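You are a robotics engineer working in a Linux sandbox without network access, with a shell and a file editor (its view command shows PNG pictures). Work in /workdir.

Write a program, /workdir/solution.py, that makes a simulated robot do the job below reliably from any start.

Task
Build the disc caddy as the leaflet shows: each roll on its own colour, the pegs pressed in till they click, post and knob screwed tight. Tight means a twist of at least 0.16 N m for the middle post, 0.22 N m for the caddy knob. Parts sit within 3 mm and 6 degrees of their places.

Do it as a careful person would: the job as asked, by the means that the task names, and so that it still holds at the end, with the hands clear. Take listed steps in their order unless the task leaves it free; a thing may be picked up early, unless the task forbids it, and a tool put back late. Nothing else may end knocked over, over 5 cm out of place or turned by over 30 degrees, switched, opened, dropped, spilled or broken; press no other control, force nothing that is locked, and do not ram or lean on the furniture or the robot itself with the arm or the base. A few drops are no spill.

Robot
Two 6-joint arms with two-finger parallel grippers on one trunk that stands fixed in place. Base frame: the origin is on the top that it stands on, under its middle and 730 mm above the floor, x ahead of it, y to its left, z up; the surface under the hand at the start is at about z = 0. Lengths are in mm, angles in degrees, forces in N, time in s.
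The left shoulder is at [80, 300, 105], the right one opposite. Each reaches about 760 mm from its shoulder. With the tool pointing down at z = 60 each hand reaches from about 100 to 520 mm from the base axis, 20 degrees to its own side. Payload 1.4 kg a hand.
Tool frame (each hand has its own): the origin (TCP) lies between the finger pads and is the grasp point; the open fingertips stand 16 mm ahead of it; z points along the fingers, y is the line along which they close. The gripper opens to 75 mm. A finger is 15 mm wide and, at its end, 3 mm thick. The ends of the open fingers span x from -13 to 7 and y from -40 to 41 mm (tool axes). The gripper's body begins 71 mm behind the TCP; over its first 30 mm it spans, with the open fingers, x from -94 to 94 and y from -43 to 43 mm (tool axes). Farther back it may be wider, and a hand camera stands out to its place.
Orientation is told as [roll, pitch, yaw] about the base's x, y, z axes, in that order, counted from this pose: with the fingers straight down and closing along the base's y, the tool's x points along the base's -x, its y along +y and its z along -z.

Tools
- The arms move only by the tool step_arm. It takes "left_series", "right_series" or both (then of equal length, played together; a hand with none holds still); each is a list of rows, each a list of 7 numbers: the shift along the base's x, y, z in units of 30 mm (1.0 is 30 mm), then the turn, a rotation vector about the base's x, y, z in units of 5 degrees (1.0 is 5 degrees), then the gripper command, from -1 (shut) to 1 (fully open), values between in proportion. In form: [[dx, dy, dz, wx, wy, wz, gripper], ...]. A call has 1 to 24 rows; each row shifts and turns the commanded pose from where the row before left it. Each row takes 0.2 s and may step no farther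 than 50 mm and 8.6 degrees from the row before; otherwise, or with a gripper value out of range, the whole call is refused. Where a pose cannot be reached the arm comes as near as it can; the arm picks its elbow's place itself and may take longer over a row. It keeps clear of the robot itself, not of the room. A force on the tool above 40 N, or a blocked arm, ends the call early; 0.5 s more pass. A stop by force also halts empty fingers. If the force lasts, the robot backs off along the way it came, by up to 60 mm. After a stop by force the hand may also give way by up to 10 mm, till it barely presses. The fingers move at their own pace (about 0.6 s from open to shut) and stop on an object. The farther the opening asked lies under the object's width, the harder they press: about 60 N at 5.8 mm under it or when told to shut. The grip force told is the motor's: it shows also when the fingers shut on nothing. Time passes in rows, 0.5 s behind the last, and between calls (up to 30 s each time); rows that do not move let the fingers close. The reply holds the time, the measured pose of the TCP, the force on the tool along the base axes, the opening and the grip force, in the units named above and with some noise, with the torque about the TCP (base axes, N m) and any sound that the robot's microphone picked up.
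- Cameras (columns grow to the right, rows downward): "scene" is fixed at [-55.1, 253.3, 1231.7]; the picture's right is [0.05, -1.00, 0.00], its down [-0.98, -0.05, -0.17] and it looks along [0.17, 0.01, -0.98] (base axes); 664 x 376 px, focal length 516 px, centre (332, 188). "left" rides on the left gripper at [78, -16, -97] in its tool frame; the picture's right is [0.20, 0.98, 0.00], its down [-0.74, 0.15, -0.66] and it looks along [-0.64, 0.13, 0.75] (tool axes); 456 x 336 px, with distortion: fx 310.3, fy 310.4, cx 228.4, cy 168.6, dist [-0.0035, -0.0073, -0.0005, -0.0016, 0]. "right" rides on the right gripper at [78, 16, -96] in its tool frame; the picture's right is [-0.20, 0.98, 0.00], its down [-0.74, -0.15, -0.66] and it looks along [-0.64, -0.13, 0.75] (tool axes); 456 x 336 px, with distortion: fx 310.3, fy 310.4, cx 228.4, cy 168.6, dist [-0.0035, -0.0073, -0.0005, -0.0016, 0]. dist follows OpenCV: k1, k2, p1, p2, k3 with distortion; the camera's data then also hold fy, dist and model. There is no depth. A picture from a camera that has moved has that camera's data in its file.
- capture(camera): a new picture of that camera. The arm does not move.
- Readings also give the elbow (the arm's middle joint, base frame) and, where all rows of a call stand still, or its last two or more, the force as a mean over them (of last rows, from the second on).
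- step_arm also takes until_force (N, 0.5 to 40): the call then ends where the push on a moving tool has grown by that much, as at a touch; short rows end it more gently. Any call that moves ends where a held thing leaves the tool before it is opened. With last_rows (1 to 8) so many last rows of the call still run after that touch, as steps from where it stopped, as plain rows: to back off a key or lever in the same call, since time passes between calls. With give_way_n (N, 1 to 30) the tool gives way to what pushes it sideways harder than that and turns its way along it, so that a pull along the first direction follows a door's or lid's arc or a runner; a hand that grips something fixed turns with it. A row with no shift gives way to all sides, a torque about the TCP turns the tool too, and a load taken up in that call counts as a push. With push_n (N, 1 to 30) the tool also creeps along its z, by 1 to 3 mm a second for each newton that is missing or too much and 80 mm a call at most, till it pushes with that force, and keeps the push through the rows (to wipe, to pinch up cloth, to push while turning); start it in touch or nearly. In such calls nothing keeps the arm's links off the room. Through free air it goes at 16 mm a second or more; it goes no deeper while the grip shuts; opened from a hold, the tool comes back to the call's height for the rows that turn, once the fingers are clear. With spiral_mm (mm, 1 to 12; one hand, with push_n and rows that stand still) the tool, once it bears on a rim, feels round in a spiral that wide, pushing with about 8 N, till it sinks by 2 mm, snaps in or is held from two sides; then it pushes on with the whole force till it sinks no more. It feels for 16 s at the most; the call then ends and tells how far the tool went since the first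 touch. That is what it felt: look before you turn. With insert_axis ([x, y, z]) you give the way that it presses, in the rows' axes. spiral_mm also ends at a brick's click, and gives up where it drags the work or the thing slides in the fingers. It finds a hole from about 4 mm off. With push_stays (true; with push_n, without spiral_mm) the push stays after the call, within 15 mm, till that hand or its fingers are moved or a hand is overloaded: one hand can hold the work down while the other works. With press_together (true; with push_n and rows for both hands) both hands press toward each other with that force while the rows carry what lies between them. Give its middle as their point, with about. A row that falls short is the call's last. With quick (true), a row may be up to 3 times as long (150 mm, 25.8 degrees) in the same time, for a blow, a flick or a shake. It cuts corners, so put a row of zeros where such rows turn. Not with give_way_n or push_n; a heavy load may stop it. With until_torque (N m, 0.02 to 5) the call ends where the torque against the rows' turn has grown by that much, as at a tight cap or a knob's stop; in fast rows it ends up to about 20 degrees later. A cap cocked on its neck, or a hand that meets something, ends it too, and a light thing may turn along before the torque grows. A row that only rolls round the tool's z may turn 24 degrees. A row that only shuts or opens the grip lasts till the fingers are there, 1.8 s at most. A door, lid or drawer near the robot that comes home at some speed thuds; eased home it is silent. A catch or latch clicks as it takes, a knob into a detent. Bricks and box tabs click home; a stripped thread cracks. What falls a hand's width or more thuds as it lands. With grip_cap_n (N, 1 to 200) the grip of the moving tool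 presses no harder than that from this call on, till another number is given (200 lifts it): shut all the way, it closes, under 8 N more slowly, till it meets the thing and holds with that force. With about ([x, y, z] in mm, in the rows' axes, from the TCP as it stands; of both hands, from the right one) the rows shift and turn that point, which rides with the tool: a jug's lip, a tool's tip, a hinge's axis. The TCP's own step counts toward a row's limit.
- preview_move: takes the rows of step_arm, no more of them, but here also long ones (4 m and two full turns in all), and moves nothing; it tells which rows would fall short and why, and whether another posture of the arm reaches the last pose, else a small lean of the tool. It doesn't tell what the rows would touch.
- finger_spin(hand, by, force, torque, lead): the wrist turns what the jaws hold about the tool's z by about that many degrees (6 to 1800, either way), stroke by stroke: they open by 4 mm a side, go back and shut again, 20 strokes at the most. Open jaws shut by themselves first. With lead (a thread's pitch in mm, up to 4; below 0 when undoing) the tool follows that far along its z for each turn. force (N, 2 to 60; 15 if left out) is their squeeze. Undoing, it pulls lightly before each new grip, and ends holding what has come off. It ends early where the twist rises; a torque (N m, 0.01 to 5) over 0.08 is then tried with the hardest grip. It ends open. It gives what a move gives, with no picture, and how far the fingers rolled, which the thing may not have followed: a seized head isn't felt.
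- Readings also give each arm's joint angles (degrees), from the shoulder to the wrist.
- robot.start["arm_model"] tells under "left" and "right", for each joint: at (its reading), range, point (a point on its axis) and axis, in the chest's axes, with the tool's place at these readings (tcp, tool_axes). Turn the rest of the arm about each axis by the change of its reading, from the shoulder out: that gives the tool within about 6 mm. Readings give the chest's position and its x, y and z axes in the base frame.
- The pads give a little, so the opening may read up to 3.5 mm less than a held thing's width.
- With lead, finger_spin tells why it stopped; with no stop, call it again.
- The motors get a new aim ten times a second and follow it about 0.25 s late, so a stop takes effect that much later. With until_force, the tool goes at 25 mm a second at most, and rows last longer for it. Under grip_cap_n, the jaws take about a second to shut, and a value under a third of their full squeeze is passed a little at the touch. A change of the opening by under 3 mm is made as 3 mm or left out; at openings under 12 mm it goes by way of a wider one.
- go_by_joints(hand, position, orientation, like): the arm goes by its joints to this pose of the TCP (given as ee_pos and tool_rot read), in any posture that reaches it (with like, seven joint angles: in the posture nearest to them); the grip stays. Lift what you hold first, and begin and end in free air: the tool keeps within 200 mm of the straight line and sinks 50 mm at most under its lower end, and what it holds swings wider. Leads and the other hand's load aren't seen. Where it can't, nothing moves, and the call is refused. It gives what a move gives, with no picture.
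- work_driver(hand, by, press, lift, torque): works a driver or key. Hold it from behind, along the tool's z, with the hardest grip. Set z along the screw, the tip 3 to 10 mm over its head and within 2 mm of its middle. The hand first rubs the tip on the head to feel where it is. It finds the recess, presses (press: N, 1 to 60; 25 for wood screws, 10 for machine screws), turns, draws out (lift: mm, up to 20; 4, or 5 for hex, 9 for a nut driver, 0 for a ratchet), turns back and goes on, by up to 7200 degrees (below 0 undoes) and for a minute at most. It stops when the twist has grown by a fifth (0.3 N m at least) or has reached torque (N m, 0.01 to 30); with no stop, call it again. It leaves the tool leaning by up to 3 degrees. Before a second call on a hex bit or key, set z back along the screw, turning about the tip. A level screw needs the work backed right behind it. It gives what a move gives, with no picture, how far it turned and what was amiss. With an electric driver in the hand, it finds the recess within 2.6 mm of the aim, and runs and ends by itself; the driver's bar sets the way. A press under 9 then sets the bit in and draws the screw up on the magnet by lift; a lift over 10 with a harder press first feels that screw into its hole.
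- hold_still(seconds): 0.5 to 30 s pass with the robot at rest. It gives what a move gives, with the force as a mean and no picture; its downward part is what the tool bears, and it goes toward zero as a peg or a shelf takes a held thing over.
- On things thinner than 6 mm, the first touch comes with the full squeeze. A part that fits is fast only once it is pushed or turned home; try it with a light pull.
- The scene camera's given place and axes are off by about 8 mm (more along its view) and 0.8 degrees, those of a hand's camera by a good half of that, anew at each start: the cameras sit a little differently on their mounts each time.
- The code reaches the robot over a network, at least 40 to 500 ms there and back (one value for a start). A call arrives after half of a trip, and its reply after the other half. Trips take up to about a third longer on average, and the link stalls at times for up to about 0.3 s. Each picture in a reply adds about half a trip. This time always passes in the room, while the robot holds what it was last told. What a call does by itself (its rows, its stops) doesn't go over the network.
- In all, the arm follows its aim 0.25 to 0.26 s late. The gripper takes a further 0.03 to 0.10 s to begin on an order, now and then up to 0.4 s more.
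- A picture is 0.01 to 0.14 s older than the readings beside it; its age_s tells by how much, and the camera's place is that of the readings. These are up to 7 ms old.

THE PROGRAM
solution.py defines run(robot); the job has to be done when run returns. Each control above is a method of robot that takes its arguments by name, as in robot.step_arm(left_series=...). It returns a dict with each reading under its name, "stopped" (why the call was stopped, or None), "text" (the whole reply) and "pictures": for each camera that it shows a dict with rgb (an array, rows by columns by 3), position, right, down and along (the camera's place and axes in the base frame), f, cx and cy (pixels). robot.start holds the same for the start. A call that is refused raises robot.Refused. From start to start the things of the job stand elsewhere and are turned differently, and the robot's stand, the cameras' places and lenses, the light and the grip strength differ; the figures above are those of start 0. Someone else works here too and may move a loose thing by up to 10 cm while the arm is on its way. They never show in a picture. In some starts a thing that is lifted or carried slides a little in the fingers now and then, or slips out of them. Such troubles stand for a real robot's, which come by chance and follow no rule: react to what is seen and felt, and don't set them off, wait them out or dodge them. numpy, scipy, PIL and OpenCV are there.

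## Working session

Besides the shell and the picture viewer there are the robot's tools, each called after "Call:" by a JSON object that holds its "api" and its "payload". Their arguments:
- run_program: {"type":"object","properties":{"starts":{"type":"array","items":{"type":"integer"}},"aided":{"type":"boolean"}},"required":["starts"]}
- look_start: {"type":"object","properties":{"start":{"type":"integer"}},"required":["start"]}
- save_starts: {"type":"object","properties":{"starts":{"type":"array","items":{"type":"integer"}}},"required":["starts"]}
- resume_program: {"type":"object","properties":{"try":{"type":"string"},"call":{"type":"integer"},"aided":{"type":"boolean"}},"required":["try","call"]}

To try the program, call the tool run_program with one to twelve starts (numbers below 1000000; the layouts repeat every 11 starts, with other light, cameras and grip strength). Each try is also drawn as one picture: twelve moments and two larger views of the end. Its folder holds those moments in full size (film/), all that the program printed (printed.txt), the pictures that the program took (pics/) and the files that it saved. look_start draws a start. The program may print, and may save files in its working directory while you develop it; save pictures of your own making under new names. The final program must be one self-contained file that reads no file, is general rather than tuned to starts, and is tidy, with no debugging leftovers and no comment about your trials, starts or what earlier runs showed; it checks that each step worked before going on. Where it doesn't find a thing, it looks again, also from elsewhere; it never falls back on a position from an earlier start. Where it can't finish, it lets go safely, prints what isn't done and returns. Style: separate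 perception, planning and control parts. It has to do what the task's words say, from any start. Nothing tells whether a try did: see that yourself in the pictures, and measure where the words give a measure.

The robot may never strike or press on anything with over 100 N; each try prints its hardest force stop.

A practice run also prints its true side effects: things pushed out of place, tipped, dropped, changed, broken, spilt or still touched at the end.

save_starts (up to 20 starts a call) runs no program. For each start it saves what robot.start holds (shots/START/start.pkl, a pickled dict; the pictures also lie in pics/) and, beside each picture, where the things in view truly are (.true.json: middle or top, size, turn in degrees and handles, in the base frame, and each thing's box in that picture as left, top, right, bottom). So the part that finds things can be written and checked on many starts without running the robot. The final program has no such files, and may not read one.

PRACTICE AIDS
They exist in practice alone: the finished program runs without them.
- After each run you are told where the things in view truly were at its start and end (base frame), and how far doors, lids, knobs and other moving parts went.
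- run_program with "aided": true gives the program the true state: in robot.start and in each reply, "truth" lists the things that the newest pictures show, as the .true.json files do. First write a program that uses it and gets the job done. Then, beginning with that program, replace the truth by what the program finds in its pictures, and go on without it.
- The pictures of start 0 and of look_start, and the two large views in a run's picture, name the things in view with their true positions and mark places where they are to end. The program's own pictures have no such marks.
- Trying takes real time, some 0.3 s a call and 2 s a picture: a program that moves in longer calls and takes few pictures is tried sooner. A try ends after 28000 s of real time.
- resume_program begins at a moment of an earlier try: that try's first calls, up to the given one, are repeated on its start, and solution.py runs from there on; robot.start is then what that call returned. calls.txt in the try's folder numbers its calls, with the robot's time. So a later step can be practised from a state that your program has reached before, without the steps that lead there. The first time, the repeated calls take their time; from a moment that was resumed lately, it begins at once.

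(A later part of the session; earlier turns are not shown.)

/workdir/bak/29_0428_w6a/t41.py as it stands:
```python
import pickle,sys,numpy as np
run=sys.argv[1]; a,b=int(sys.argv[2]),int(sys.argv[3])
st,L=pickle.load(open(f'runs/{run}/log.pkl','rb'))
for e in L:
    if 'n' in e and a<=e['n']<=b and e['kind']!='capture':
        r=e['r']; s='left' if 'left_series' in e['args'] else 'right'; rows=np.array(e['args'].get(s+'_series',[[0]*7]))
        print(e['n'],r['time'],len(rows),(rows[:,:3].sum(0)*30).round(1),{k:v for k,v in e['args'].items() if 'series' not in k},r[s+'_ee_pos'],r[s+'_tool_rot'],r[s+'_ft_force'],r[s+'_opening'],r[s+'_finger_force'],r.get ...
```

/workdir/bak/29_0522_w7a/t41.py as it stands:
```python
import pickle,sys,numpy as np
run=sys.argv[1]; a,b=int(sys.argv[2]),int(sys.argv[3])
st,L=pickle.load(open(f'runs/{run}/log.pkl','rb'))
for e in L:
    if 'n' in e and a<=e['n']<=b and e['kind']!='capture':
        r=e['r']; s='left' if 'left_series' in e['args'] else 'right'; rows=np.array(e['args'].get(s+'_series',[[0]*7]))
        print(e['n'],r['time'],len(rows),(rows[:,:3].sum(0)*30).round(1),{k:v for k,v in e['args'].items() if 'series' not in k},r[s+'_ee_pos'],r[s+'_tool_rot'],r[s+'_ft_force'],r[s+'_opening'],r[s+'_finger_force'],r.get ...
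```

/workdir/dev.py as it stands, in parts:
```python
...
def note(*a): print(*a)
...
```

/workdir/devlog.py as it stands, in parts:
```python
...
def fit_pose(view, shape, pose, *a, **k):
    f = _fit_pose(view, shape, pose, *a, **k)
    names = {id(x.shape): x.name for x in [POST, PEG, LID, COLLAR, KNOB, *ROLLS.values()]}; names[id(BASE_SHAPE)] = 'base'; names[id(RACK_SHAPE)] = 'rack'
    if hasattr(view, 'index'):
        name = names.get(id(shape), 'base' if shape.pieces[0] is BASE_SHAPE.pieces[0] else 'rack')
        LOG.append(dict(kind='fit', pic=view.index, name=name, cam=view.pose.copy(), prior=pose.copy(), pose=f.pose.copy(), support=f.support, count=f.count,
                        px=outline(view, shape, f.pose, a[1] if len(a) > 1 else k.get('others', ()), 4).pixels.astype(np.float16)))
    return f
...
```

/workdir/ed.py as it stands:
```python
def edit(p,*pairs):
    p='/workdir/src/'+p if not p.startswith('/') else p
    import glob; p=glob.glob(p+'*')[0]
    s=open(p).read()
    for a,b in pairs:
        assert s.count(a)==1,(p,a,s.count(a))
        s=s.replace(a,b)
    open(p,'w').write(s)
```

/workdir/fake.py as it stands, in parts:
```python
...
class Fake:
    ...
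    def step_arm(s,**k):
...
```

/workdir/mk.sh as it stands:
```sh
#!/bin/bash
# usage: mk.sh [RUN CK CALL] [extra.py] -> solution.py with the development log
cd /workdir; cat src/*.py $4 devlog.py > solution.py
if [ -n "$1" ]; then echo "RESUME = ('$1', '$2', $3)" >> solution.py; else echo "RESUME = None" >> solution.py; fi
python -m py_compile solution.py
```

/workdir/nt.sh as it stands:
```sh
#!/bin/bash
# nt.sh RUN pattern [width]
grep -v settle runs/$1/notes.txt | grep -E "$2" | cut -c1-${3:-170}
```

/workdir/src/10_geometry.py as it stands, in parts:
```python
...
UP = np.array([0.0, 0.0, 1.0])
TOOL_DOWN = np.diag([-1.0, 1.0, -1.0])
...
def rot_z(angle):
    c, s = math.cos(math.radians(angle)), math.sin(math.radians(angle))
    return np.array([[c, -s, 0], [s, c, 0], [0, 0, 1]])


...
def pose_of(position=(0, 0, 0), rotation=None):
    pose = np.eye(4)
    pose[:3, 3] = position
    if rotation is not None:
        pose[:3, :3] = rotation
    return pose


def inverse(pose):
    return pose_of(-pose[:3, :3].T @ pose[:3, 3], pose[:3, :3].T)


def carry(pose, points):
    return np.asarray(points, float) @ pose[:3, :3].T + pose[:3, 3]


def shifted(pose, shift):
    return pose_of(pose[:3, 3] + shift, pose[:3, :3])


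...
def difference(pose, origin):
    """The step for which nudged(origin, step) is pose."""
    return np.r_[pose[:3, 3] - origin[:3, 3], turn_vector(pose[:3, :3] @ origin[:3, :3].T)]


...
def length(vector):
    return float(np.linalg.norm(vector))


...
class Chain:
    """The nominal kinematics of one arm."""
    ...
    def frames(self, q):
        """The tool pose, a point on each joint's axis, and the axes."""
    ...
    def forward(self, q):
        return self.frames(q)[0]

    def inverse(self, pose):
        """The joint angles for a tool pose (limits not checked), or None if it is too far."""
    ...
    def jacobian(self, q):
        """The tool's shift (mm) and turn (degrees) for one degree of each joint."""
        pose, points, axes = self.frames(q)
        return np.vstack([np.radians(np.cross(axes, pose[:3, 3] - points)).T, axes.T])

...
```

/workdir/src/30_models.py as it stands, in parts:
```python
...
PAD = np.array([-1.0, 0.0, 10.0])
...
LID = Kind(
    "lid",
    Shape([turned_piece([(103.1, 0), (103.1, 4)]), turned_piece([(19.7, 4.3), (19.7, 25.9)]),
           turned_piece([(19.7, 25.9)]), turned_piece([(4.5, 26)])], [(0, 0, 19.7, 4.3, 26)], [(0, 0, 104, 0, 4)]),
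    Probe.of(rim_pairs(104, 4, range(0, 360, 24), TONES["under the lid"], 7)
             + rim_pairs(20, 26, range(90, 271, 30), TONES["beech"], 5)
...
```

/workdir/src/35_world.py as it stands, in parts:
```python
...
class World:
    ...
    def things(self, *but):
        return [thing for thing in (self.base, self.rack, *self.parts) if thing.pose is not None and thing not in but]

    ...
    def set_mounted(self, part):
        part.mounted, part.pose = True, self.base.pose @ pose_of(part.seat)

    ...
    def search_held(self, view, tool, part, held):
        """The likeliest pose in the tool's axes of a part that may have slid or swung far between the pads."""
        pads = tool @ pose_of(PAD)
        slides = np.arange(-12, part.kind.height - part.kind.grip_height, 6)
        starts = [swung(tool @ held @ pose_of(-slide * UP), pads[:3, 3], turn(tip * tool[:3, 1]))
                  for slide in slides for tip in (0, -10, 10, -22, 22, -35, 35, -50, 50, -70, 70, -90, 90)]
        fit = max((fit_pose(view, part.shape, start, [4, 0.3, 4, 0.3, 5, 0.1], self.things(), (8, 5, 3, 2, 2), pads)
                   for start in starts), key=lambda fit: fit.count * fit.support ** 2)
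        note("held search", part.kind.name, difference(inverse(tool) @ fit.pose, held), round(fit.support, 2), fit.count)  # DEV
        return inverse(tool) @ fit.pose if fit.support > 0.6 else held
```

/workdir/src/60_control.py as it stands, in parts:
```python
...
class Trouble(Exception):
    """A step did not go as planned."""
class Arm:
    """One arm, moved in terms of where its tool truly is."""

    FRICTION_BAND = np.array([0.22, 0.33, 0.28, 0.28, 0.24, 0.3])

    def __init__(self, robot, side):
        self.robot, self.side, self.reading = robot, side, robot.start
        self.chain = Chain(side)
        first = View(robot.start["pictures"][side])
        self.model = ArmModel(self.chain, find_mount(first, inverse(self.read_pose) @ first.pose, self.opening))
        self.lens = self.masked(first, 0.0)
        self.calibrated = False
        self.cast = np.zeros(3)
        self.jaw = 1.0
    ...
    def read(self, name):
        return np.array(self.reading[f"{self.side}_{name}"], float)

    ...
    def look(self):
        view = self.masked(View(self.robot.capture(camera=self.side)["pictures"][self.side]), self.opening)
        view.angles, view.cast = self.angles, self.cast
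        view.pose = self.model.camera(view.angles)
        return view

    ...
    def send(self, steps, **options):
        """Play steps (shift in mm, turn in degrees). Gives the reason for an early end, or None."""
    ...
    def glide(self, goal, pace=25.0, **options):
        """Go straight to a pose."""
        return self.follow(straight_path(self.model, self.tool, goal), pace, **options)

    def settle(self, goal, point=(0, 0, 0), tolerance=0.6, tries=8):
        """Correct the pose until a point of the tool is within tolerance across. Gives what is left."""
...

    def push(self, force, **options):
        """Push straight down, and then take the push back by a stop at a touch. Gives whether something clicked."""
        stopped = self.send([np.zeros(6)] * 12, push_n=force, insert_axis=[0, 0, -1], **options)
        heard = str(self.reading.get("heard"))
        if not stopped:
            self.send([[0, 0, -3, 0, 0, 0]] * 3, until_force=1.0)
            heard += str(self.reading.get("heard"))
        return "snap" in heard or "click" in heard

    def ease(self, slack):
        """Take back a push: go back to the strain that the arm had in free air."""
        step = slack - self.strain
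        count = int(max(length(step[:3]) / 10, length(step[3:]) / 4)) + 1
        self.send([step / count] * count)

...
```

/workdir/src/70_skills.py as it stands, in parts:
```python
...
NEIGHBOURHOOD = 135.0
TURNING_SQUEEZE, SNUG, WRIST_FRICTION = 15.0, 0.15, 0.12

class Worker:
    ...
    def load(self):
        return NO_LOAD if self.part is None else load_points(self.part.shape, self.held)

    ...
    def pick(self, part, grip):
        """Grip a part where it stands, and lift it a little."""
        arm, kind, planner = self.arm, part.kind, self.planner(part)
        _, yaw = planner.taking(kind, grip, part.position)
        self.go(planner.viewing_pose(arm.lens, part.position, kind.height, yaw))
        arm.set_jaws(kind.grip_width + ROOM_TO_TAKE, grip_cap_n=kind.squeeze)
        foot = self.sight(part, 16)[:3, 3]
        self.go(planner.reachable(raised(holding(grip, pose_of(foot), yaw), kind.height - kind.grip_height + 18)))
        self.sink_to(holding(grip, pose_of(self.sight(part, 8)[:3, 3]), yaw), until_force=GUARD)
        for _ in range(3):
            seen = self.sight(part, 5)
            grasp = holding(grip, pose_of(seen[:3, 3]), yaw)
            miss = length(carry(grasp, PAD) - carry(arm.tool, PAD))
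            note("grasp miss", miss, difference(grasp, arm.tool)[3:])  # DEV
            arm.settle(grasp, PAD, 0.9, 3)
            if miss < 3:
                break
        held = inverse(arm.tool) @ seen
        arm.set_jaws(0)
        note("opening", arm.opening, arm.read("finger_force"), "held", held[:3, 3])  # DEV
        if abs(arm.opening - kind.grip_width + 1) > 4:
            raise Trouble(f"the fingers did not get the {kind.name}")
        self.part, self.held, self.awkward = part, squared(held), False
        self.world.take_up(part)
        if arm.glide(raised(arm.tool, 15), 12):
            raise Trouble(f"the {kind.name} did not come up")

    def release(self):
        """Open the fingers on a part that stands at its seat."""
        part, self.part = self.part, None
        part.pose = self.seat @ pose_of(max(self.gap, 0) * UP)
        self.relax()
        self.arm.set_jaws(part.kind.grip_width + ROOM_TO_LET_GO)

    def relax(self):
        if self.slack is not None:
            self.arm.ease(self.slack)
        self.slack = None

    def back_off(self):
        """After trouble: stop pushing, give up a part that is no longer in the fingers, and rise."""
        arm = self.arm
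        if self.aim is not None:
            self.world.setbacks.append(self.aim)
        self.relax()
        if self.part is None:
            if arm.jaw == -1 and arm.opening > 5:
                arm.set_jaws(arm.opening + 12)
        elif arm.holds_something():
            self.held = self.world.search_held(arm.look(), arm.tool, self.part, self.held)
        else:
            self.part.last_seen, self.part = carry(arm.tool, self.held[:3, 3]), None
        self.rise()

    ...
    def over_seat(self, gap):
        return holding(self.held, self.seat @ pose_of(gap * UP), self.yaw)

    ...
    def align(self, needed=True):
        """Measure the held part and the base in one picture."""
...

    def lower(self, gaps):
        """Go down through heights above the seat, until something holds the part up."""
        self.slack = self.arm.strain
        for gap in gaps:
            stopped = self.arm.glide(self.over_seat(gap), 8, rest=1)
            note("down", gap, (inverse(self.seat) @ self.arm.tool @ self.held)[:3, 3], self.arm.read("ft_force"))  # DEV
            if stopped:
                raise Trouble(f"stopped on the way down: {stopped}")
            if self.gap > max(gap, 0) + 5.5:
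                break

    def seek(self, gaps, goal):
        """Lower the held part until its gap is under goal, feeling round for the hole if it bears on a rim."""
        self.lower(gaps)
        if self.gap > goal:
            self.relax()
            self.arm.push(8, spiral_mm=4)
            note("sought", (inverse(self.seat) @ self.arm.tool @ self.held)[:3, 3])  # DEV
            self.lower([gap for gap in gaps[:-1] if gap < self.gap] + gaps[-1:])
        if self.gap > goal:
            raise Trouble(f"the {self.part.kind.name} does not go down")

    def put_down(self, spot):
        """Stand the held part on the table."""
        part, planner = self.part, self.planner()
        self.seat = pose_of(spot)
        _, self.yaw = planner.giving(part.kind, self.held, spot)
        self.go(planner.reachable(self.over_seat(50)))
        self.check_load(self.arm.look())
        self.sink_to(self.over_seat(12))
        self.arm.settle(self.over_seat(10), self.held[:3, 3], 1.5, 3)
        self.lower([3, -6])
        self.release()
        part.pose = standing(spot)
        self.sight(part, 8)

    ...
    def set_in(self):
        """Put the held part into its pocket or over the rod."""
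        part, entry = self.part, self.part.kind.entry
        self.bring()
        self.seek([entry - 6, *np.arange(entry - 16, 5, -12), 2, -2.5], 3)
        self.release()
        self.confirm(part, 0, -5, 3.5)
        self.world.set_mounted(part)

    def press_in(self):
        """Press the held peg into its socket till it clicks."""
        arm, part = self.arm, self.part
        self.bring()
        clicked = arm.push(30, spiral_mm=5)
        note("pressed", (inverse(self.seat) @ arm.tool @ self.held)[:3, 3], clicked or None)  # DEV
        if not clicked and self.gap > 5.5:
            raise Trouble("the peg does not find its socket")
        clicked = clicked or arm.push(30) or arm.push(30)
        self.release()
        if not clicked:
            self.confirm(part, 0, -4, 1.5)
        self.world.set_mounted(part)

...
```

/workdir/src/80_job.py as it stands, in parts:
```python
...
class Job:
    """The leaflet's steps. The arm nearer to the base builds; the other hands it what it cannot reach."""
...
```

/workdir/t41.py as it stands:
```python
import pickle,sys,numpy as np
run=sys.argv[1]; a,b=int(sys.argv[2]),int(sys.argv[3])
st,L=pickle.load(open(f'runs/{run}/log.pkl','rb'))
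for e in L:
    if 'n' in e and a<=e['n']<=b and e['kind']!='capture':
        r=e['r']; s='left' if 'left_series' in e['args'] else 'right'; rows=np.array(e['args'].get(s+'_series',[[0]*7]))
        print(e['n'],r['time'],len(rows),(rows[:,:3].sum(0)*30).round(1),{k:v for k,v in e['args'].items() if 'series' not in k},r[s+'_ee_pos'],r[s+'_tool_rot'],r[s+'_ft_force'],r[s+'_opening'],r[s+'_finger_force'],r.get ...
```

View /workdir/tmp/a.png

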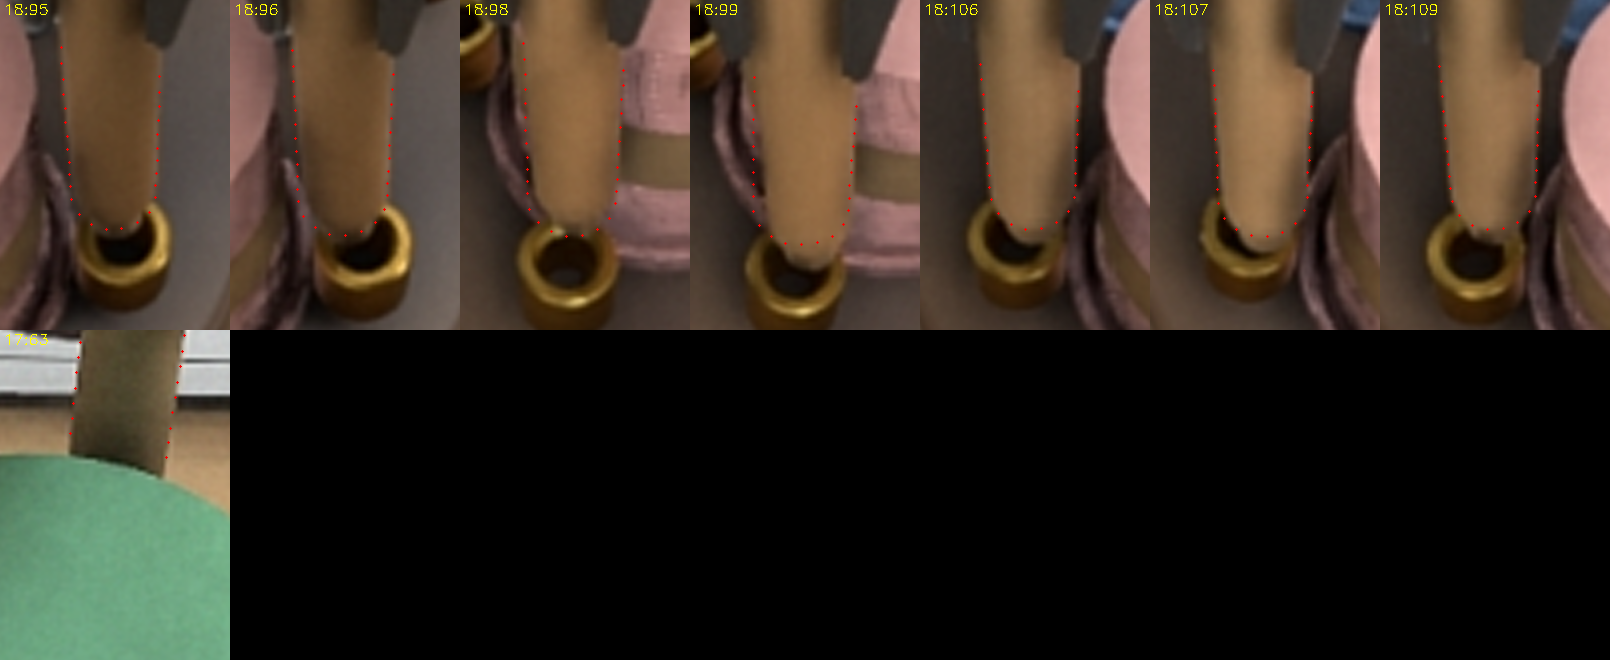

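```bash
cd /workdir && ./nt.sh 035_start20 'bring peg|first touch|pressed|seated peg|heard' 230 | sed -e 's/! step_arm ..the left tool went since the//' -e 's/^\[\([0-9]*\) p\([0-9]*\) t[0-9]*\]/\1 p\2/' | cut -c1-150 | sed -n '3,8p;24,42p'; n=$(./nt.sh 035_start20 'pressed' | sed -n 2p | sed 's/^\[\([0-9]*\).*/\1/'); python t41.py 035_start20 $n $((n+4)) | cut -c1-220; ./nt.sh 035_start24 . | head -8; ./nt.sh 035_start13 '.' 130 | awk '/left the tool/{f=1} f' | head -16
```

```text
357 p77 pressed [-1.12 -0.65 -1.27] True
370 p80 bring peg 36 twist -110
380 p82    first touch: [1.0, 2.9, -7.0]', 'stopped in row 12 (left hand): it sank and bears again, or is held from two sides; the commanded pose is n
380 p82 pressed [ 3.5  -1.9   1.83] None
386 p83 seated peg [ 0.4  -0.21 -1.05 -2.38  0.2  -0.02] 0.94 46
400 p86 bring peg 35 twist 30
507 p111    first touch: [-1.1, 1.7, -8.0]', 'heard: snap', 'stopped in row 12 (left hand): it sank and bears again, or is held from two sides; the co
507 p111 pressed [-0.33 -0.73 -2.21] True
519 p114 bring peg 39 twist 40
530 p116    first touch: [-3.1, -2.1, -0.1]']
531 p116 pressed [-1.31 -1.45  9.76] None
535 p117 bring peg 36 twist 35
545 p119    first touch: [-1.1, 2.9, -0.2]']
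546 p119 pressed [-0.85 -1.94 11.56] None
550 p120 bring peg 33 twist 35
573 p123    first touch: [-1.5, -2.5, -1.3]']
574 p123 pressed [-2.84  4.19  8.29] None
578 p124 bring peg 30 twist 30
592 p126    first touch: [-4.2, -0.1, -11.1]', 'heard: snap', 'stopped in row 12 (left hand): it sank and bears again, or is held from two sides; the 
592 p126 pressed [-6.04  7.19  6.02] True
604 p129 bring peg 36 twist 0
613 p131    first touch: [-1.3, 0.8, -5.9]', 'heard: snap', 'stopped in row 12 (left hand): it sank and bears again, or is held from two sides; the co
613 p131 pressed [-0.58 -0.64 -0.34] True
626 p134 bring peg 37 twist -45
635 p136    first touch: [-0.1, 0.6, -5.3]', 'heard: snap', 'stopped in row 12 (left hand): it sank and bears again, or is held from two sides; the co
380 687.5 12 [0. 0. 0.] {'push_n': 30, 'insert_axis': [0, 0, -1], 'spiral_mm': 5} [346.6, 20.8, 98.8] [3.8, 0.5, -153.7] [-0.7, 0.5, -0.7] 10.6 57.2 None stopped in row 12 (left hand): it sank and bears a
381 690.6 12 [0. 0. 0.] {'push_n': 30, 'insert_axis': [0, 0, -1]} [348.5, 23.9, 93.9] [6.9, 3.8, -153.4] [-4.5, 1.9, 24.9] 10.8 57.1 None 
382 691.7 3 [ 0.  0. -9.] {'until_force': 1.0} [348.7, 25.2, 96.8] [6.9, 4.6, -153.5] [0.2, -2.4, 2.7] 10.8 56.7 None stopped in row 2 (left hand): the force on the too
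383 694.9 12 [0. 0. 0.] {'push_n': 30, 'insert_axis': [0, 0, -1]} [345.9, 26.3, 92.5] [9.2, 5.9, -153.6] [-1.5, -1.3, 28.5] 10.8 56.6 None 
384 696.0 3 [ 0.  0. -9.] {'until_force': 1.0} [346.4, 26.1, 96.8] [9.4, 6.4, -153.8] [-0.2, -1.0, 2.0] 10.8 56.8 None stopped in row 2 (left hand): the force on the too
[34 p10 t59] base [340. 345.   0.] 0.23492861147018362
[60 p20 t104] base [340. 370.   0.] 0.2584508689242714
[60 p20 t104] TROUBLE the base is not found
[91 p30 t162] base [335. 355.   0.] 0.22656597163129163
[118 p40 t208] base [330. 385.   0.] 0.3253783202356223
[118 p40 t208] TROUBLE the base is not found
[149 p50 t265] base [335. 355.   0.] 0.23038063481727183
[176 p60 t311] base [335. 365.   0.] 0.2589293624718681
[212 p43 t468]   ! step_arm ['stopped in row 4 (left hand): the held thing left the tool; the commanded pose is now the measured o
[212 p43 t468] TROUBLE stopped on the way: stopped in row 4 (left hand): the held thing left the tool; the commanded pose is now t
[225 p46 t492] search yellow roll [(190.0, 178.0, 0.73), (150.0, 188.0, 0.21)]
[225 p46 t492] grip yellow roll 8 40
[229 p47 t499] locate yellow roll [ 0.88 -1.32  0.59] 0.88 167 0.69
[233 p48 t506] locate yellow roll [-1.87  2.93  1.  ] 0.93 292 0.56
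[235 p49 t509] locate yellow roll [-0.15  0.76  1.33] 0.94 318 0.47
[235 p49 t509] grasp miss 2.608620510565596 [-0.15 -0.38 -0.05]
[237 p49 t514] opening 49.2 16.8 held [ 4.41  0.47 47.97]
[238 p49 t515] bring yellow roll 40 twist -85
[242 p50 t523] held yellow roll [-1.03 -0.47 -0.12  0.25 -0.41 -0.  ] 0.88 231 [-1.12 -0.47 -0.05  0.27 -0.49 -0.  ] 0.89 233
[242 p50 t523] base [ 0.28 -2.36 -0.45 -0.55  0.07  0.22] 0.92 368
[244 p51 t526] held yellow roll [ 0.27 -0.12 -0.27  0.18  0.22 -0.  ] 0.93 227 [ 0.27 -0.13 -0.26  0.16  0.25 -0.  ] 0.95 232
[244 p51 t526] base [-0.57  0.52 -0.45 -0.53  0.16 -0.01] 0.88 521
[246 p51 t530] aligned 0.5 [-0.15  0.31 16.09]
[247 p51 t532] down 7 [-0.56  0.12  7.  ] [ 0.8 -0.5  0.5]
```

```bash
cd /workdir && cat > t57.py <<'E'
from dev import *
ch=Chain('left')
def rp(r): return pose_of(r['left_ee_pos'],Rotation.from_euler('xyz',r['left_tool_rot'],degrees=True).as_matrix()@TOOL_DOWN)
for run in sorted(glob.glob('runs/035*'))[:11]:
    st,L=pickle.load(open(run+'/log.pkl','rb')); C=[e for e in L if 'r' in e]; X=[];Y=[]
    for a,b in zip(C,C[1:]):
        rows=b['args'].get('left_series')
        if rows is None or 'push_n' in b['args'] or b['r']['stopped'] or 'push_n' in a['args']: continue
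        rows=np.array(rows)[:,:6]*[30,30,30,5,5,5]; s=rows.sum(0)
        if length(s[:3])>25 or length(s[3:])>3: continue
        qa,qb=ch.inverse(rp(a['r'])),ch.inverse(rp(b['r']))
        dq=ch.inverse(functools.reduce(nudged,rows,rp(a['r'])))-qa
        def tau(r,q):
            J=ch.jacobian(q); return np.degrees(J[:3].T@np.array(r['left_ft_force'])/1000)+J[3:].T@np.array(r['left_wrist_torque'])
        X.append(dq-(qb-qa)); Y.append(tau(b['r'],qb)-tau(a['r'],qa))
    X=np.array(X);Y=np.array(Y)
    k=-(X*Y).sum(0)/(X*X).sum(0)
    print(run[9:],len(X),np.degrees(k).round(1),np.array([np.corrcoef(X[:,i],Y[:,i])[0,1] for i in range(6)]))
E
python t57.py
```

```text
Traceback (most recent call last):
  File "/workdir/t57.py", line 11, in <module>
    qa,qb=ch.inverse(rp(a['r'])),ch.inverse(rp(b['r']))
                     ~~^^^^^^^^
  File "/workdir/t57.py", line 3, in rp
    def rp(r): return pose_of(r['left_ee_pos'],Rotation.from_euler('xyz',r['left_tool_rot'],degrees=True).as_matrix()@TOOL_DOWN)
                              ~^^^^^^^^^^^^^^^
KeyError: 'left_ee_pos'
```

```bash
cd /workdir && sed -i "s/C=\[e for e in L if 'r' in e\]/C=[e for e in L if 'r' in e and 'left_ft_force' in e['r']]/" t57.py && python t57.py
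```

```text
start13 126 [ -0.1   6.6  74.9 -16.1  -2.2   7.1] [ 0.01 -0.08 -0.43  0.12  0.07 -0.37]
start14 332 [ -0.2   7.5  90.4 -21.1  -1.5   4.2] [ 0.   -0.06 -0.43  0.14  0.04 -0.28]
start15 307 [  1.4   7.1  80.7 -16.2  -4.1   4.7] [-0.03 -0.05 -0.41  0.12  0.11 -0.3 ]
start16 351 [ -0.8  34.9  86.8 -12.   -0.1   2.8] [ 0.02 -0.34 -0.61  0.12  0.01 -0.23]
start17 243 [ -1.    9.3  87.7 -19.6  -5.7   5.1] [ 0.02 -0.07 -0.39  0.13  0.09 -0.24]
start18 325 [10.7 19.4 87.2 -8.8 -8.4  5.9] [-0.13 -0.16 -0.43  0.07  0.15 -0.3 ]
start19 288 [  7.5  16.5  61.  -16.7  -3.2   8.8] [-0.06 -0.15 -0.36  0.13  0.06 -0.36]
start20 323 [ -4.   17.2  68.8 -17.6  -2.9   5.3] [ 0.03 -0.14 -0.37  0.12  0.04 -0.23]
start21 307 [ -4.8  23.1  82.2 -19.2   3.1   5.6] [ 0.09 -0.2  -0.37  0.13 -0.06 -0.31]
start22 333 [  1.7  11.9  86.1 -12.9   1.    6.7] [-0.02 -0.09 -0.41  0.09 -0.02 -0.31]
start23 316 [ 7.  22.9 71.2 -2.1 -0.6  6.1] [-0.1  -0.23 -0.41  0.02  0.02 -0.35]
```

```bash
cd /workdir && cat > solution.py <<'E'
import pickle, numpy as np
def run(robot):
    L=[]
    def s(rows,**k):
        r=robot.step_arm(left_series=[[*(np.array(x)/[30,30,30,5,5,5]).tolist(),-1] for x in rows],**k)
        L.append((rows,{a:b for a,b in r.items() if a!='pictures'}))
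    Z=[0]*6
    s([Z]*12,push_n=30,insert_axis=[0,0,-1])
    s([[0,0,-3,0,0,0]]*3,until_force=1.0)
    for k in range(4): s([[0,0,-7,0,0,0],Z,Z,Z])
    for ax,a in ((0,8),(1,8),(3,4),(4,4),(5,4)):
        for m in (1,-2,1):
            d=np.zeros(6); d[ax]=m*a; s([(d/2).tolist()]*2+[Z,Z,Z])
    for k in range(4): s([[0,0,7,0,0,0],Z,Z,Z])
    pickle.dump(L,open('stiff.pkl','wb'))
E
cat > t58.py <<'E'
from dev import *
ch=Chain('left')
def rp(r): return pose_of(r['left_ee_pos'],Rotation.from_euler('xyz',r['left_tool_rot'],degrees=True).as_matrix()@TOOL_DOWN)
L=pickle.load(open(sorted(glob.glob('runs/*/stiff.pkl'))[-1],'rb'))[1:]
cmd=rp(L[0][1]); X=[];Y=[]
for rows,r in L[1:]:
    cmd=functools.reduce(nudged,np.array(rows,float),cmd); q=ch.inverse(rp(r)); J=ch.jacobian(q)
    F=np.array(r['left_ft_force']); T=np.array(r['left_wrist_torque'])
    tau=np.degrees(J[:3].T@F/1000)+J[3:].T@T
    X.append(ch.inverse(cmd)-q); Y.append(tau)
    print(F,T,X[-1],tau)
X=np.array(X);Y=np.array(Y);X-=X.mean(0);Y-=Y.mean(0)
print(np.degrees(-(X*Y).sum(0)/(X*X).sum(0)),np.array([np.corrcoef(X[:,i],Y[:,i])[0,1] for i in range(6)]))
E
```

```text
(no output)
```

Call:
{"api": "resume_program", "payload": {"try": "031_start8", "call": 494}}

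```text
start 8: the program ran to its end; ended at 879 s after 25 calls; force stops 0; side effects: caddy peg is still touched; picture: runs/036_start8/film.png
truly, at the start (base frame, mm): caddy base middle [283.0, 153.0, 18.0], turned -83.0 degrees; disc roll middle [295.0, -97.0, 24.0], turned 89.0 degrees; disc roll middle [106.0, 83.0, 24.0], turned 96.0 degrees; disc roll middle [264.0, -15.0, 24.0], turned 115.0 degrees; disc roll middle [159.0, -103.0, 24.0], turned 69.0 degrees; disc roll middle [368.0, -12.0, 24.0], turned 88.0 degrees; caddy lid middle [419.0, 441.0, 13.0], turned 86.0 degrees; brass collar middle [385.0, -79.0, 8.0], turned 109.0 degrees; guide peg middle [146.0, 507.0, 48.0], turned 112.0 degrees; guide peg middle [161.0, 470.0, 48.0], turned 112.0 degrees; guide peg middle [207.0, 359.0, 48.0], turned 112.0 degrees; guide peg middle [190.0, 525.0, 48.0], turned 112.0 degrees; guide peg middle [205.0, 488.0, 48.0], turned 112.0 degrees; guide peg middle [251.0, 377.0, 48.0], turned 112.0 degrees; middle post middle [316.0, -195.0, 72.0], turned 84.0 degrees; caddy knob middle [261.0, -208.0, 19.0], turned 105.0 degrees
truly, at the end (base frame, mm): caddy base middle [283.0, 153.0, 18.0], turned -82.0 degrees; disc roll middle [224.0, 145.0, 46.0], turned 16.0 degrees; disc roll middle [273.0, 97.0, 46.0], turned 108.0 degrees; disc roll middle [334.0, 126.0, 46.0], turned 105.0 degrees; disc roll middle [324.0, 194.0, 46.0], turned 148.0 degrees; disc roll middle [257.0, 206.0, 46.0], turned -152.0 degrees; caddy lid middle [419.0, 441.0, 13.0], turned 86.0 degrees; brass collar middle [385.0, -79.0, 8.0], turned 109.0 degrees; guide peg middle [327.0, 230.0, 65.0], turned 84.0 degrees; guide peg middle [224.0, 220.0, 64.0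], turned 53.0 degrees; guide peg middle [201.0, 119.0, 64.0], turned 0.0 degrees; guide peg middle [290.0, 65.0, 65.0], turned -10.0 degrees; guide peg middle [207.0, 359.0, 48.0], turned 113.0 degrees; guide peg middle [361.0, 194.0, 65.0], turned 113.0 degrees; guide peg middle [268.0, 241.0, 65.0], turned 43.0 degrees; guide peg middle [195.0, 167.0, 65.0], turned 5.0 degrees
```

```bash
cd /workdir && python t58.py
```

```text
[ 3.2 -4.1  7.6] [ 0.12  0.09 -0.02] [ 0.04  0.22  1.28 -1.39  0.02  0.04] [ 0.2  -2.24 -2.93 -0.91 -0.03 -0.04]
[ 2.9 -3.6 11.4] [ 0.12  0.11 -0.03] [ 0.    0.98  1.85 -2.22  0.   -0.01] [ 0.16 -3.38 -3.65 -0.69 -0.01 -0.05]
[ 1.1 -3.2 15.3] [0.13 0.13 0.  ] [ 0.11  1.79  2.33 -3.02  0.1   0.09] [ 0.47 -4.53 -4.15 -0.24 -0.17  0.04]
[ 2.6 -2.6 17.9] [ 0.14  0.19 -0.02] [ 0.05  2.69  2.72 -3.7   0.1   0.03] [-0.   -5.28 -4.9  -0.32  0.05 -0.04]
[-4.1  1.5 14.9] [0.1  0.   0.05] [-0.47  3.44  1.65 -3.74  0.41 -0.48] [ 0.57 -4.43 -2.33  1.33 -0.2   0.17]
[ 2.1  0.1 16.7] [ 0.16  0.24 -0.05] [ 0.49  2.96  2.56 -2.46 -0.13  0.73] [-0.47 -4.82 -4.06  0.17  0.28 -0.12]
[-2.5  1.7 15.2] [ 0.12  0.02 -0.01] [-0.14  3.43  1.81 -2.76 -0.29 -0.08] [ 0.21 -4.5  -2.69  1.06  0.04  0.03]
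[ 0.9 -3.1 16.6] [0.19 0.16 0.03] [-0.43  2.88  2.66 -2.46  0.42 -0.49] [ 0.46 -4.84 -4.47 -0.23 -0.17  0.08]
[-1.9  3.1 14.6] [ 0.07  0.05 -0.02] [ 0.29  3.19  1.91 -3.83 -0.36  0.47] [-0.23 -4.35 -2.33  1.26  0.21 -0.03]
[-0.4 -1.9 16.7] [0.19 0.14 0.05] [-0.23  2.75  2.63 -3.39 -0.38 -0.16] [ 0.47 -4.89 -3.96  0.26 -0.14  0.1 ]
[-1.8  1.7 14.4] [-0.06  0.09 -0.04] [ 0.06  3.04  2.31 -2.59  0.83  0.14] [ 0.08 -4.39 -2.57  1.01 -0.01 -0.02]
[-0.7 -0.6 16.9] [0.26 0.08 0.04] [-0.06  2.79  2.7  -3.65 -0.72 -0.28] [ 0.26 -4.92 -3.88  0.36 -0.04  0.09]
[-0.8  2.5 14.5] [ 0.05  0.09 -0.05] [ 0.04  3.43  1.76 -2.23  0.44  0.19] [-0.33 -4.33 -2.71  0.87  0.2  -0.07]
[-2.1  1.4 13.8] [ 0.13 -0.07  0.02] [-0.04  3.29  1.98 -1.88 -0.71 -0.01] [ 0.15 -4.2  -2.45  0.97  0.04  0.08]
[ 0.  -0.3 16.5] [ 0.12  0.33 -0.05] [ 0.14  2.82  2.64 -3.5   1.19  0.08] [ 0.12 -4.74 -3.78  0.36 -0.05 -0.05]
[-1.7  2.4 14.3] [ 0.09 -0.01  0.  ] [-0.25  3.38  1.82 -2.19 -0.4  -0.1 ] [-0.14 -4.3  -2.56  0.96  0.21 -0.01]
[-1.6  1.1 15.5] [ 0.12  0.07 -0.11] [-0.31  3.36  1.85 -2.25 -0.26  0.96] [ 0.24 -4.61 -3.04  0.81  0.01 -0.09]
[-1.9  0.8 15.1] [0.05 0.04 0.11] [ 0.1   3.16  2.08 -2.28  0.05 -1.16] [ 0.16 -4.56 -3.02  0.73 -0.04  0.16]
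[-1.9  2.  15.3] [ 0.05  0.13 -0.11] [-0.1   3.05  2.24 -2.55  0.07  0.84] [ 0.1  -4.55 -2.76  1.02 -0.   -0.08]
[-3.3  2.9  9.8] [-0.03  0.01 -0.11] [-0.1   2.82  1.01 -1.11  0.06  0.75] [ 0.23 -2.98 -1.17  1.19 -0.06 -0.05]
[-1.1 -0.4  7. ] [ 0.04 -0.04 -0.06] [-0.13  1.5   1.11 -0.78 -0.03  0.54] [ 0.41 -2.16 -1.51  0.24 -0.09 -0.02]
[-3.3  2.9  1.7] [-0.03 -0.1  -0.04] [-0.1   1.33 -0.19  0.68  0.07  0.57] [ 0.16 -0.56  0.67  1.01 -0.01  0.01]
[-4.6  4.9 -1.6] [-0.04 -0.13 -0.1 ] [-0.11  0.76 -0.97  1.53 -0.03  0.47] [ 0.07  0.45  2.02  1.49  0.05 -0.05]
[46.25 64.76 94.65 -5.96  4.13  7.48] [-0.67 -0.75 -0.95  0.21 -0.25 -0.82]
```

```bash
cd /workdir && python - <<'E'
from ed import edit
s=open('src/60_control.py').read()
a=s.index('    def push(self'); b=s.index('    def ease(self')
s=s[:a]+'''    def press(self, point, forces):
        """Push straight down at a point of the tool, harder and harder, until it clicks. Gives whether it did.

        Each joint's aim leads by as much as it yields under that force, so the tool keeps its place and its lean."""
        q = self.angles
        pose, points, axes = self.chain.frames(q)
        yields = (np.cross(carry(pose, point) - points, -UP / 1000) * axes).sum(1) / self.STIFFNESS
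        for force in forces:
            aim = self.chain.forward(q + force * yields)
            stopped = self.send([difference(aim, pose) / 2] * 2 + [np.zeros(6)])
            note("press", force, difference(self.read_pose, self.chain.forward(q)), self.read("ft_force"), self.reading.get("heard"))  # DEV
            pose, clicked = aim, any(sound in str(self.reading.get("heard")) for sound in ("snap", "click"))
            if clicked or stopped:
                return clicked
        return False

'''+s[b:]
s=s.replace('''0.24, 0.3])
''','''0.24, 0.3])
    STIFFNESS = np.radians([80, 80, 80, 10, 10, 10])
''')
open('src/60_control.py','w').write(s)
s=open('src/70_skills.py').read()
a=s.index('    def seek(self'); b=s.index('    def put_down(self')
s=s[:a]+'''    def seek(self, gaps, goal):
        """Lower the held part until its gap is under goal. Where it bears on a rim, lift it and try beside that."""
        for shift in SEARCH_PATTERN:
            if any(shift):
                note("rim", (inverse(self.seat) @ self.arm.tool @ self.held)[:3, 3])  # DEV
                self.align(); note("rim seen", rot_z(-self.yaw) @ ((self.arm.tool @ self.held)[:3, 3] - self.seat[:3, 3]))  # DEV
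                self.relax()
                self.arm.glide(self.over_seat(self.gap + 4))
                self.hover(shift)
            self.lower(gaps)
            if self.gap < goal:
                note("found at", shift)  # DEV
                return
        raise Trouble(f"the {self.part.kind.name} does not go down")

'''+s[b:]
a=s.index('        for _ in range(3):\n            self.align()'); b=s.index('    def lower(self')
s=s[:a]+'''        self.hover()

    def hover(self, shift=(0, 0)):
        """Line the held part up just above where it meets the caddy, shifted ahead and to the left."""
        for _ in range(3):
            self.align()
            self.seat = shifted(self.seat, rot_z(self.yaw) @ (*shift, 0))
            goal, foot = self.over_seat(self.part.kind.entry + 3), self.held[:3, 3]
            miss = length((carry(goal, foot) - carry(self.arm.tool, foot))[:2])
            self.arm.settle(goal, foot)
            note("aligned", round(miss, 1), (inverse(self.seat) @ self.arm.tool @ self.held)[:3, 3])  # DEV
            if miss < 4:
                break

'''+s[b:]
a=s.index('        clicked = arm.push(30, spiral'); b=s.index('        self.world.set_mounted(part)\n\n    # ---- Screwing')
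s=s[:a]+'''        self.seek([6, 1], 5)
        arm.ease(self.slack)
        clicked = arm.press(self.held[:3, 3], range(10, 35, 6))
        note("pressed", (inverse(self.seat) @ arm.tool @ self.held)[:3, 3], clicked or None)  # DEV
        self.release()
        if not clicked:
            raise Trouble("the peg did not click")
'''+s[b:]
s=s.replace('''TURNING_SQUEEZE, SNUG''','''SEARCH_PATTERN = [(0, 0), (1e-3, 0), (1.5, 0), (-1.5, 0), (0, 1.4), (0, -1.4), (3, 0), (-3, 0)]
TURNING_SQUEEZE, SNUG''')
s=s.replace("if self.gap > max(gap, 0) + 5.5:","if self.gap > max(gap, 0) + 3.5:") if False else s
open('src/70_skills.py','w').write(s)
edit('70',("""            self.held = self.world.search_held(arm.look(), arm.tool, self.part, self.held)
""","""            self.held = self.world.search_held(arm.look(), arm.tool, self.part, self.held)
"""))
edit('35',("""        pads = tool @ pose_of(PAD)
        slides""","""        pads = tool @ pose_of(PAD)
        if fit_pose(view, part.shape, tool @ held, [1, 0.3, 2, 0.3, 0.5, 0.1], self.things(), frame=pads).support > 0.7:
            return held
        slides"""))
E
cat > f_pegs.py <<'E'

_mount=Job.mount
def _m(self,part):
    if part.kind is LID: raise SystemExit_()
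    _mount(self,part)
class SystemExit_(Exception): pass
Job.mount=_m
E
grep 'CHECKPOINT 6 ' runs/035_start{14,16,17,18,19,20,22,23}/notes.txt | cut -c1-100; ./mk.sh 035_start18 6 $(grep 'CHECKPOINT 6 ' runs/035_start18/notes.txt | awk '{print $NF}') f_pegs.py
```

```text
runs/035_start14/notes.txt:[300 p64 t477] CHECKPOINT 6 call 300
runs/035_start16/notes.txt:[299 p61 t542] CHECKPOINT 6 call 299
runs/035_start17/notes.txt:[279 p58 t479] CHECKPOINT 6 call 279
runs/035_start18/notes.txt:[280 p59 t440] CHECKPOINT 6 call 280
runs/035_start19/notes.txt:[295 p60 t551] CHECKPOINT 6 call 295
runs/035_start20/notes.txt:[337 p72 t595] CHECKPOINT 6 call 337
runs/035_start22/notes.txt:[283 p59 t560] CHECKPOINT 6 call 283
runs/035_start23/notes.txt:[277 p58 t511] CHECKPOINT 6 call 277
```

Call:
{"api": "resume_program", "payload": {"try": "035_start18", "call": 280}}

```text
start 18: the program ran to its end; ended at 1077 s after 731 calls; force stops 0; side effects: none; picture: runs/037_start18/film.png
truly, at the start (base frame, mm): caddy base middle [281.0, 265.0, 18.0], turned -92.0 degrees; disc roll middle [305.0, 21.0, 24.0], turned 81.0 degrees; disc roll middle [94.0, 136.0, 24.0], turned 126.0 degrees; disc roll middle [303.0, 98.0, 24.0], turned 82.0 degrees; disc roll middle [195.0, -8.0, 24.0], turned 98.0 degrees; disc roll middle [392.0, 84.0, 24.0], turned 108.0 degrees; caddy lid middle [406.0, 522.0, 13.0], turned 89.0 degrees; brass collar middle [399.0, 4.0, 8.0], turned 110.0 degrees; guide peg middle [208.0, 626.0, 48.0], turned 69.0 degrees; guide peg middle [194.0, 589.0, 48.0], turned 69.0 degrees; guide peg middle [180.0, 552.0, 48.0], turned 69.0 degrees; guide peg middle [165.0, 514.0, 48.0], turned 69.0 degrees; guide peg middle [151.0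, 477.0, 48.0], turned 69.0 degrees; guide peg middle [253.0, 609.0, 48.0], turned 69.0 degrees; guide peg middle [239.0, 572.0, 48.0], turned 69.0 degrees; guide peg middle [224.0, 534.0, 48.0], turned 69.0 degrees
truly, at the end (base frame, mm): caddy base middle [281.0, 265.0, 18.0], turned -92.0 degrees; disc roll middle [224.0, 267.0, 46.0], turned -1.0 degrees; disc roll middle [262.0, 211.0, 46.0], turned 173.0 degrees; disc roll middle [327.0, 231.0, 46.0], turned 127.0 degrees; disc roll middle [328.0, 297.0, 46.0], turned 165.0 degrees; disc roll middle [265.0, 320.0, 46.0], turned -152.0 degrees; caddy lid middle [406.0, 522.0, 13.0], turned 89.0 degrees; brass collar middle [399.0, 4.0, 8.0], turned 110.0 degrees; guide peg middle [223.0, -41.0, 6.0], turned 18.0 degrees; guide peg middle [194.0, 589.0, 48.0], turned 69.0 degrees; middle post middle [281.0, 265.0, 94.0], turned -160.0 degrees; caddy knob middle [183.0, -99.0, 19.0], turned 108.0 degrees; blossom disc middle [229.0, -288.0, 35.0], turned -90.0 degrees; tree foot middle [305.0, -478.0, 16.0], turned -90.0 degrees; peg block middle [202.0, 543.0, 9.0], turned -111.0 degrees; blossom disc middle [267.0, -288.0, 35.0], turned -90.0 degrees
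Trouble: the peg does not go down
Trouble: the peg does not go down
Trouble: the peg does not go down
Trouble: the peg does not go down
Trouble: the peg does not go down
Trouble: the peg did not click
Trouble: the peg does not go down
Trouble: the peg does not go down
Giving up: too much trouble with one step
Not done: peg, peg, peg, peg, peg, peg, peg, peg, peg, peg, lid, collar, knob
```

```bash
cd /workdir && cat > pk.sh <<'E'
#!/bin/bash
grep -E 'bring|\] rim|found at|\] press |TROUBLE|Error' runs/$1/notes.txt | python3 -c "
import sys,re
line=''
for l in sys.stdin:
    l=l.split('] ',1)[-1].strip(); l=re.sub(r'\[ +','[',re.sub(' +',' ',l))
    if l.startswith('bring'): print(line); line=l.split()[1]+' tw'+l.split()[-1]
    elif l.startswith('rim seen'): line+=' '+l[9:]
    elif l.startswith('rim'): line+=' R'+l.split()[-1].strip(']')
    elif l.startswith('found'): pass
    elif l.startswith('press'):
        if 'snap' in l or l.split()[1]=='34': line+=' | '+l[6:]
    else: line+=' '+l
print(line)"
E
chmod +x pk.sh; ./pk.sh $(ls runs | tail -1)
```

```text
peg tw-5 R [-0.38 -0.41 6.89] R [-0.63 -0.57 6.06] R5.89 [0.54 -0.37 7.22] R12.62 [-2.57 -0.83 13.32] R6.73 [0.2 -0.53 6.83] R6.94 [-0.93 -0.62 7.49] R [3.82 0.05 13.33] TROUBLE the peg does not go down
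peg tw-5 R6.43 [0.69 -0.37 7.68] R6.31 [-0.7 -0.67 6.66] R12.13 [1.72 0.05 13.21] R6.03 [-1.69 -0.89 6.32] R12.04 [-0.82 2.22 12.57] R5.38 [-0.8 -1.1 6.41] R12.81 [3.05 -0.49 13.01] TROUBLE the peg does not go down
peg tw-5 R6.42 [0.27 -0.73 6.61] R5.91 [-0.34 -0.73 7.11] R6.48 [0.69 -0.66 7.7 ] R11.95 [-2.5 0.5 13.04] R6.98 [0.23 -0.66 7.44] R [-0.02 -1.04 7.26] R12.15 [1.23 1.06 13.31] TROUBLE the peg does not go down
peg tw-5 R7.17 [0.03 -0.75 7.51] R6.91 [-0.42 -0.72 7.33] R6.77 [0.49 -0.8 7.91] R6.26 [-1.09 -0.9 6.85] R [-0.78 1.54 13.06] R5.94 [-0.45 -1.29 6.57] R [3.25 0.89 13.41] TROUBLE the peg does not go down
peg tw-5 R6.39 [0.8 -0.49 7.2 ] R6.31 [-0.02 -0.71 6.95] R6.91 [0.46 -0.73 7.69] R5.92 [0.56 -0.55 7.4 ] R6.48 [0.04 -0.58 6.82] R6.13 [0.18 -0.74 7.2 ] R6.09 [1.28 -0.65 7.51] TROUBLE the peg does not go down
peg tw-5 R [0.93 -0.67 7.04] R6.53 [-0.64 -1.07 7.04] R6.17 [0.59 -0.75 7.58] R13.14 [-2.87 0.38 13.48] | 34 [-3.6 0.7 -14.1 0.07 2.42 0.09] [1.9 -0.9 26.5] None TROUBLE the peg did not click
peg tw-5 R6.46 [1.34 -0.27 7.21] R6.48 [1.12 -0.17 6.96] R5.69 [0.24 -0.23 6.48] R10.84 [-3.12 -0.45 12.01] R5.69 [0.27 -0.38 6.17] R6.26 [1.45 -0.49 7.49] R6.08 [2.43 -0.29 7.48] TROUBLE the peg does not go down
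peg tw-5 R5.84 [1.36 -0.5 6.45] R6.71 [0.94 -0.86 6.82] R5.03 [1.93 -0.8 6.84] R11.69 [-2.75 1.3 12.63] R [-0.39 0.61 12.76] R12.32 [-1.01 -0.09 12.49] R6.32 [2.64 -0.81 6.84] TROUBLE the peg does not go down
```

```bash
cd /workdir; grep -v settle runs/037_start18/notes.txt | grep -B14 -A16 '\] press 10' | cut -c1-150 | grep -vE 'base|rack'; tail -22 runs/037_start18/notes.txt | grep -v settle | cut -c1-170
```

```text
[784 p99 t872] aligned 1.9 [-0.75  0.22 13.54]
[785 p99 t873] down 6 [-0.42  0.34 13.14] [ 4.2 -1.4  7.3]
[785 p99 t873] rim [-0.42  0.34 13.14]
[786 p100 t873] held peg [ 0.05  0.01 -0.05 -0.    0.01  0.  ] 0.88 14 [ 0.17 -0.01 -0.12  0.    0.04  0.  ] 0.88 14
[786 p100 t873] rim seen [-2.87  0.38 13.48]
[789 p101 t875] held peg [ 0.12  0.17 -0.14 -0.09  0.05 -0.  ] 0.64 16 [ 0.98  0.09  0.62 -0.05  1.22  0.  ] 0.65 17
[797 p101 t882] aligned 2.3 [-1.38 -0.77 10.57]
[798 p101 t883] down 6 [ 0.16 -0.58  8.24] [ 2.2 -1.8  4.4]
[799 p101 t884]   ! step_arm ['heard: snap']
[799 p101 t884] down 1 [-0.7  -1.53  3.39] [-1.1 -0.2  5.4]
[799 p101 t884] found at (0, 1.4)
[801 p101 t886] press 10 [ 0.5  0.9 -1.5  0.   0.   0.1] [-2.8 -0.7 10.5] None
[802 p101 t888] press 16 [ 0.7   0.5  -1.9  -0.04  0.41  0.09] [-1.6 -0.9 15.2] None
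[803 p101 t889] press 22 [ 0.7   0.1  -2.8  -0.02  0.51  0.1 ] [ 0.6 -0.5 22.6] None
[804 p101 t890] press 28 [-2.7   0.4  -5.9   0.02  1.41  0.09] [-1.4  1.2 24.3] None
[805 p101 t891] press 34 [ -3.6    0.7  -14.1    0.07   2.42   0.09] [ 1.9 -0.9 26.5] None
[805 p101 t891] pressed [ -5.83   2.87 -10.08] None
[807 p101 t894] TROUBLE the peg did not click
[809 p101 t897] grip peg 0 36
[812 p102 t900] locate peg [ 2.24 -0.89  0.01] 0.97 29 0.37
[815 p103 t904] locate peg [-0.99 -1.56  0.2 ] 0.95 40 0.44
[817 p104 t906] locate peg [-0.04  0.03  0.41] 0.98 50 0.33
[817 p104 t906] grasp miss 1.0957996914786552 [-0.01  0.24  0.12]
[818 p104 t907] opening 10.6 55.5 held [-0.8   0.82 71.33]
[819 p104 t908]   ! step_arm ['heard: pop']
[819 p104 t908] bring peg 37 twist -5
[823 p105 t913] held peg [ 1.15  0.6  -1.26 -0.2   0.22  0.  ] 0.87 34 [ 3.84  0.06 -2.29  0.03  1.72 -0.  ] 0.83 34
[988 p138 t1049] aligned 5.5 [-0.46 -0.21 12.66]
[989 p139 t1049] held peg [-0.01 -0.05  0.06  0.01  0.   -0.  ] 0.95 18 [ 0.06 -0.05  0.2   0.01  0.15 -0.  ] 0.95 18
[989 p139 t1049] base [ 1.67 -0.05 -2.96  0.56  0.34  0.73] 0.73 354
[993 p139 t1052] aligned 1.7 [ 0.09 -0.05 13.38]
[994 p139 t1053] down 6 [ 0.58 -0.52 11.94] [ 4.1 -0.4  7.5]
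[994 p139 t1053] TROUBLE the peg does not go down
[1002 p141 t1064] held peg [ 0.13  0.21 -0.16 -0.12  0.09 -0.  ] 0.82 33 [2.04 0.02 1.28 0.02 2.61 0.  ] 0.95 40
[1005 p141 t1068] down 3 [ 0.39 -0.07  2.36] [-2.1  3.7  0.3]
[1006 p141 t1070] down -6 [ 0.6  -0.33  2.04] [ 1.4 -2.8  6.8]
[1009 p142 t1071] locate peg [ 0.2  -1.08  0.09] 0.49 38 0.5
[1011 p142 t1077] real 711.9406394958496 cpu 48.89491406
```

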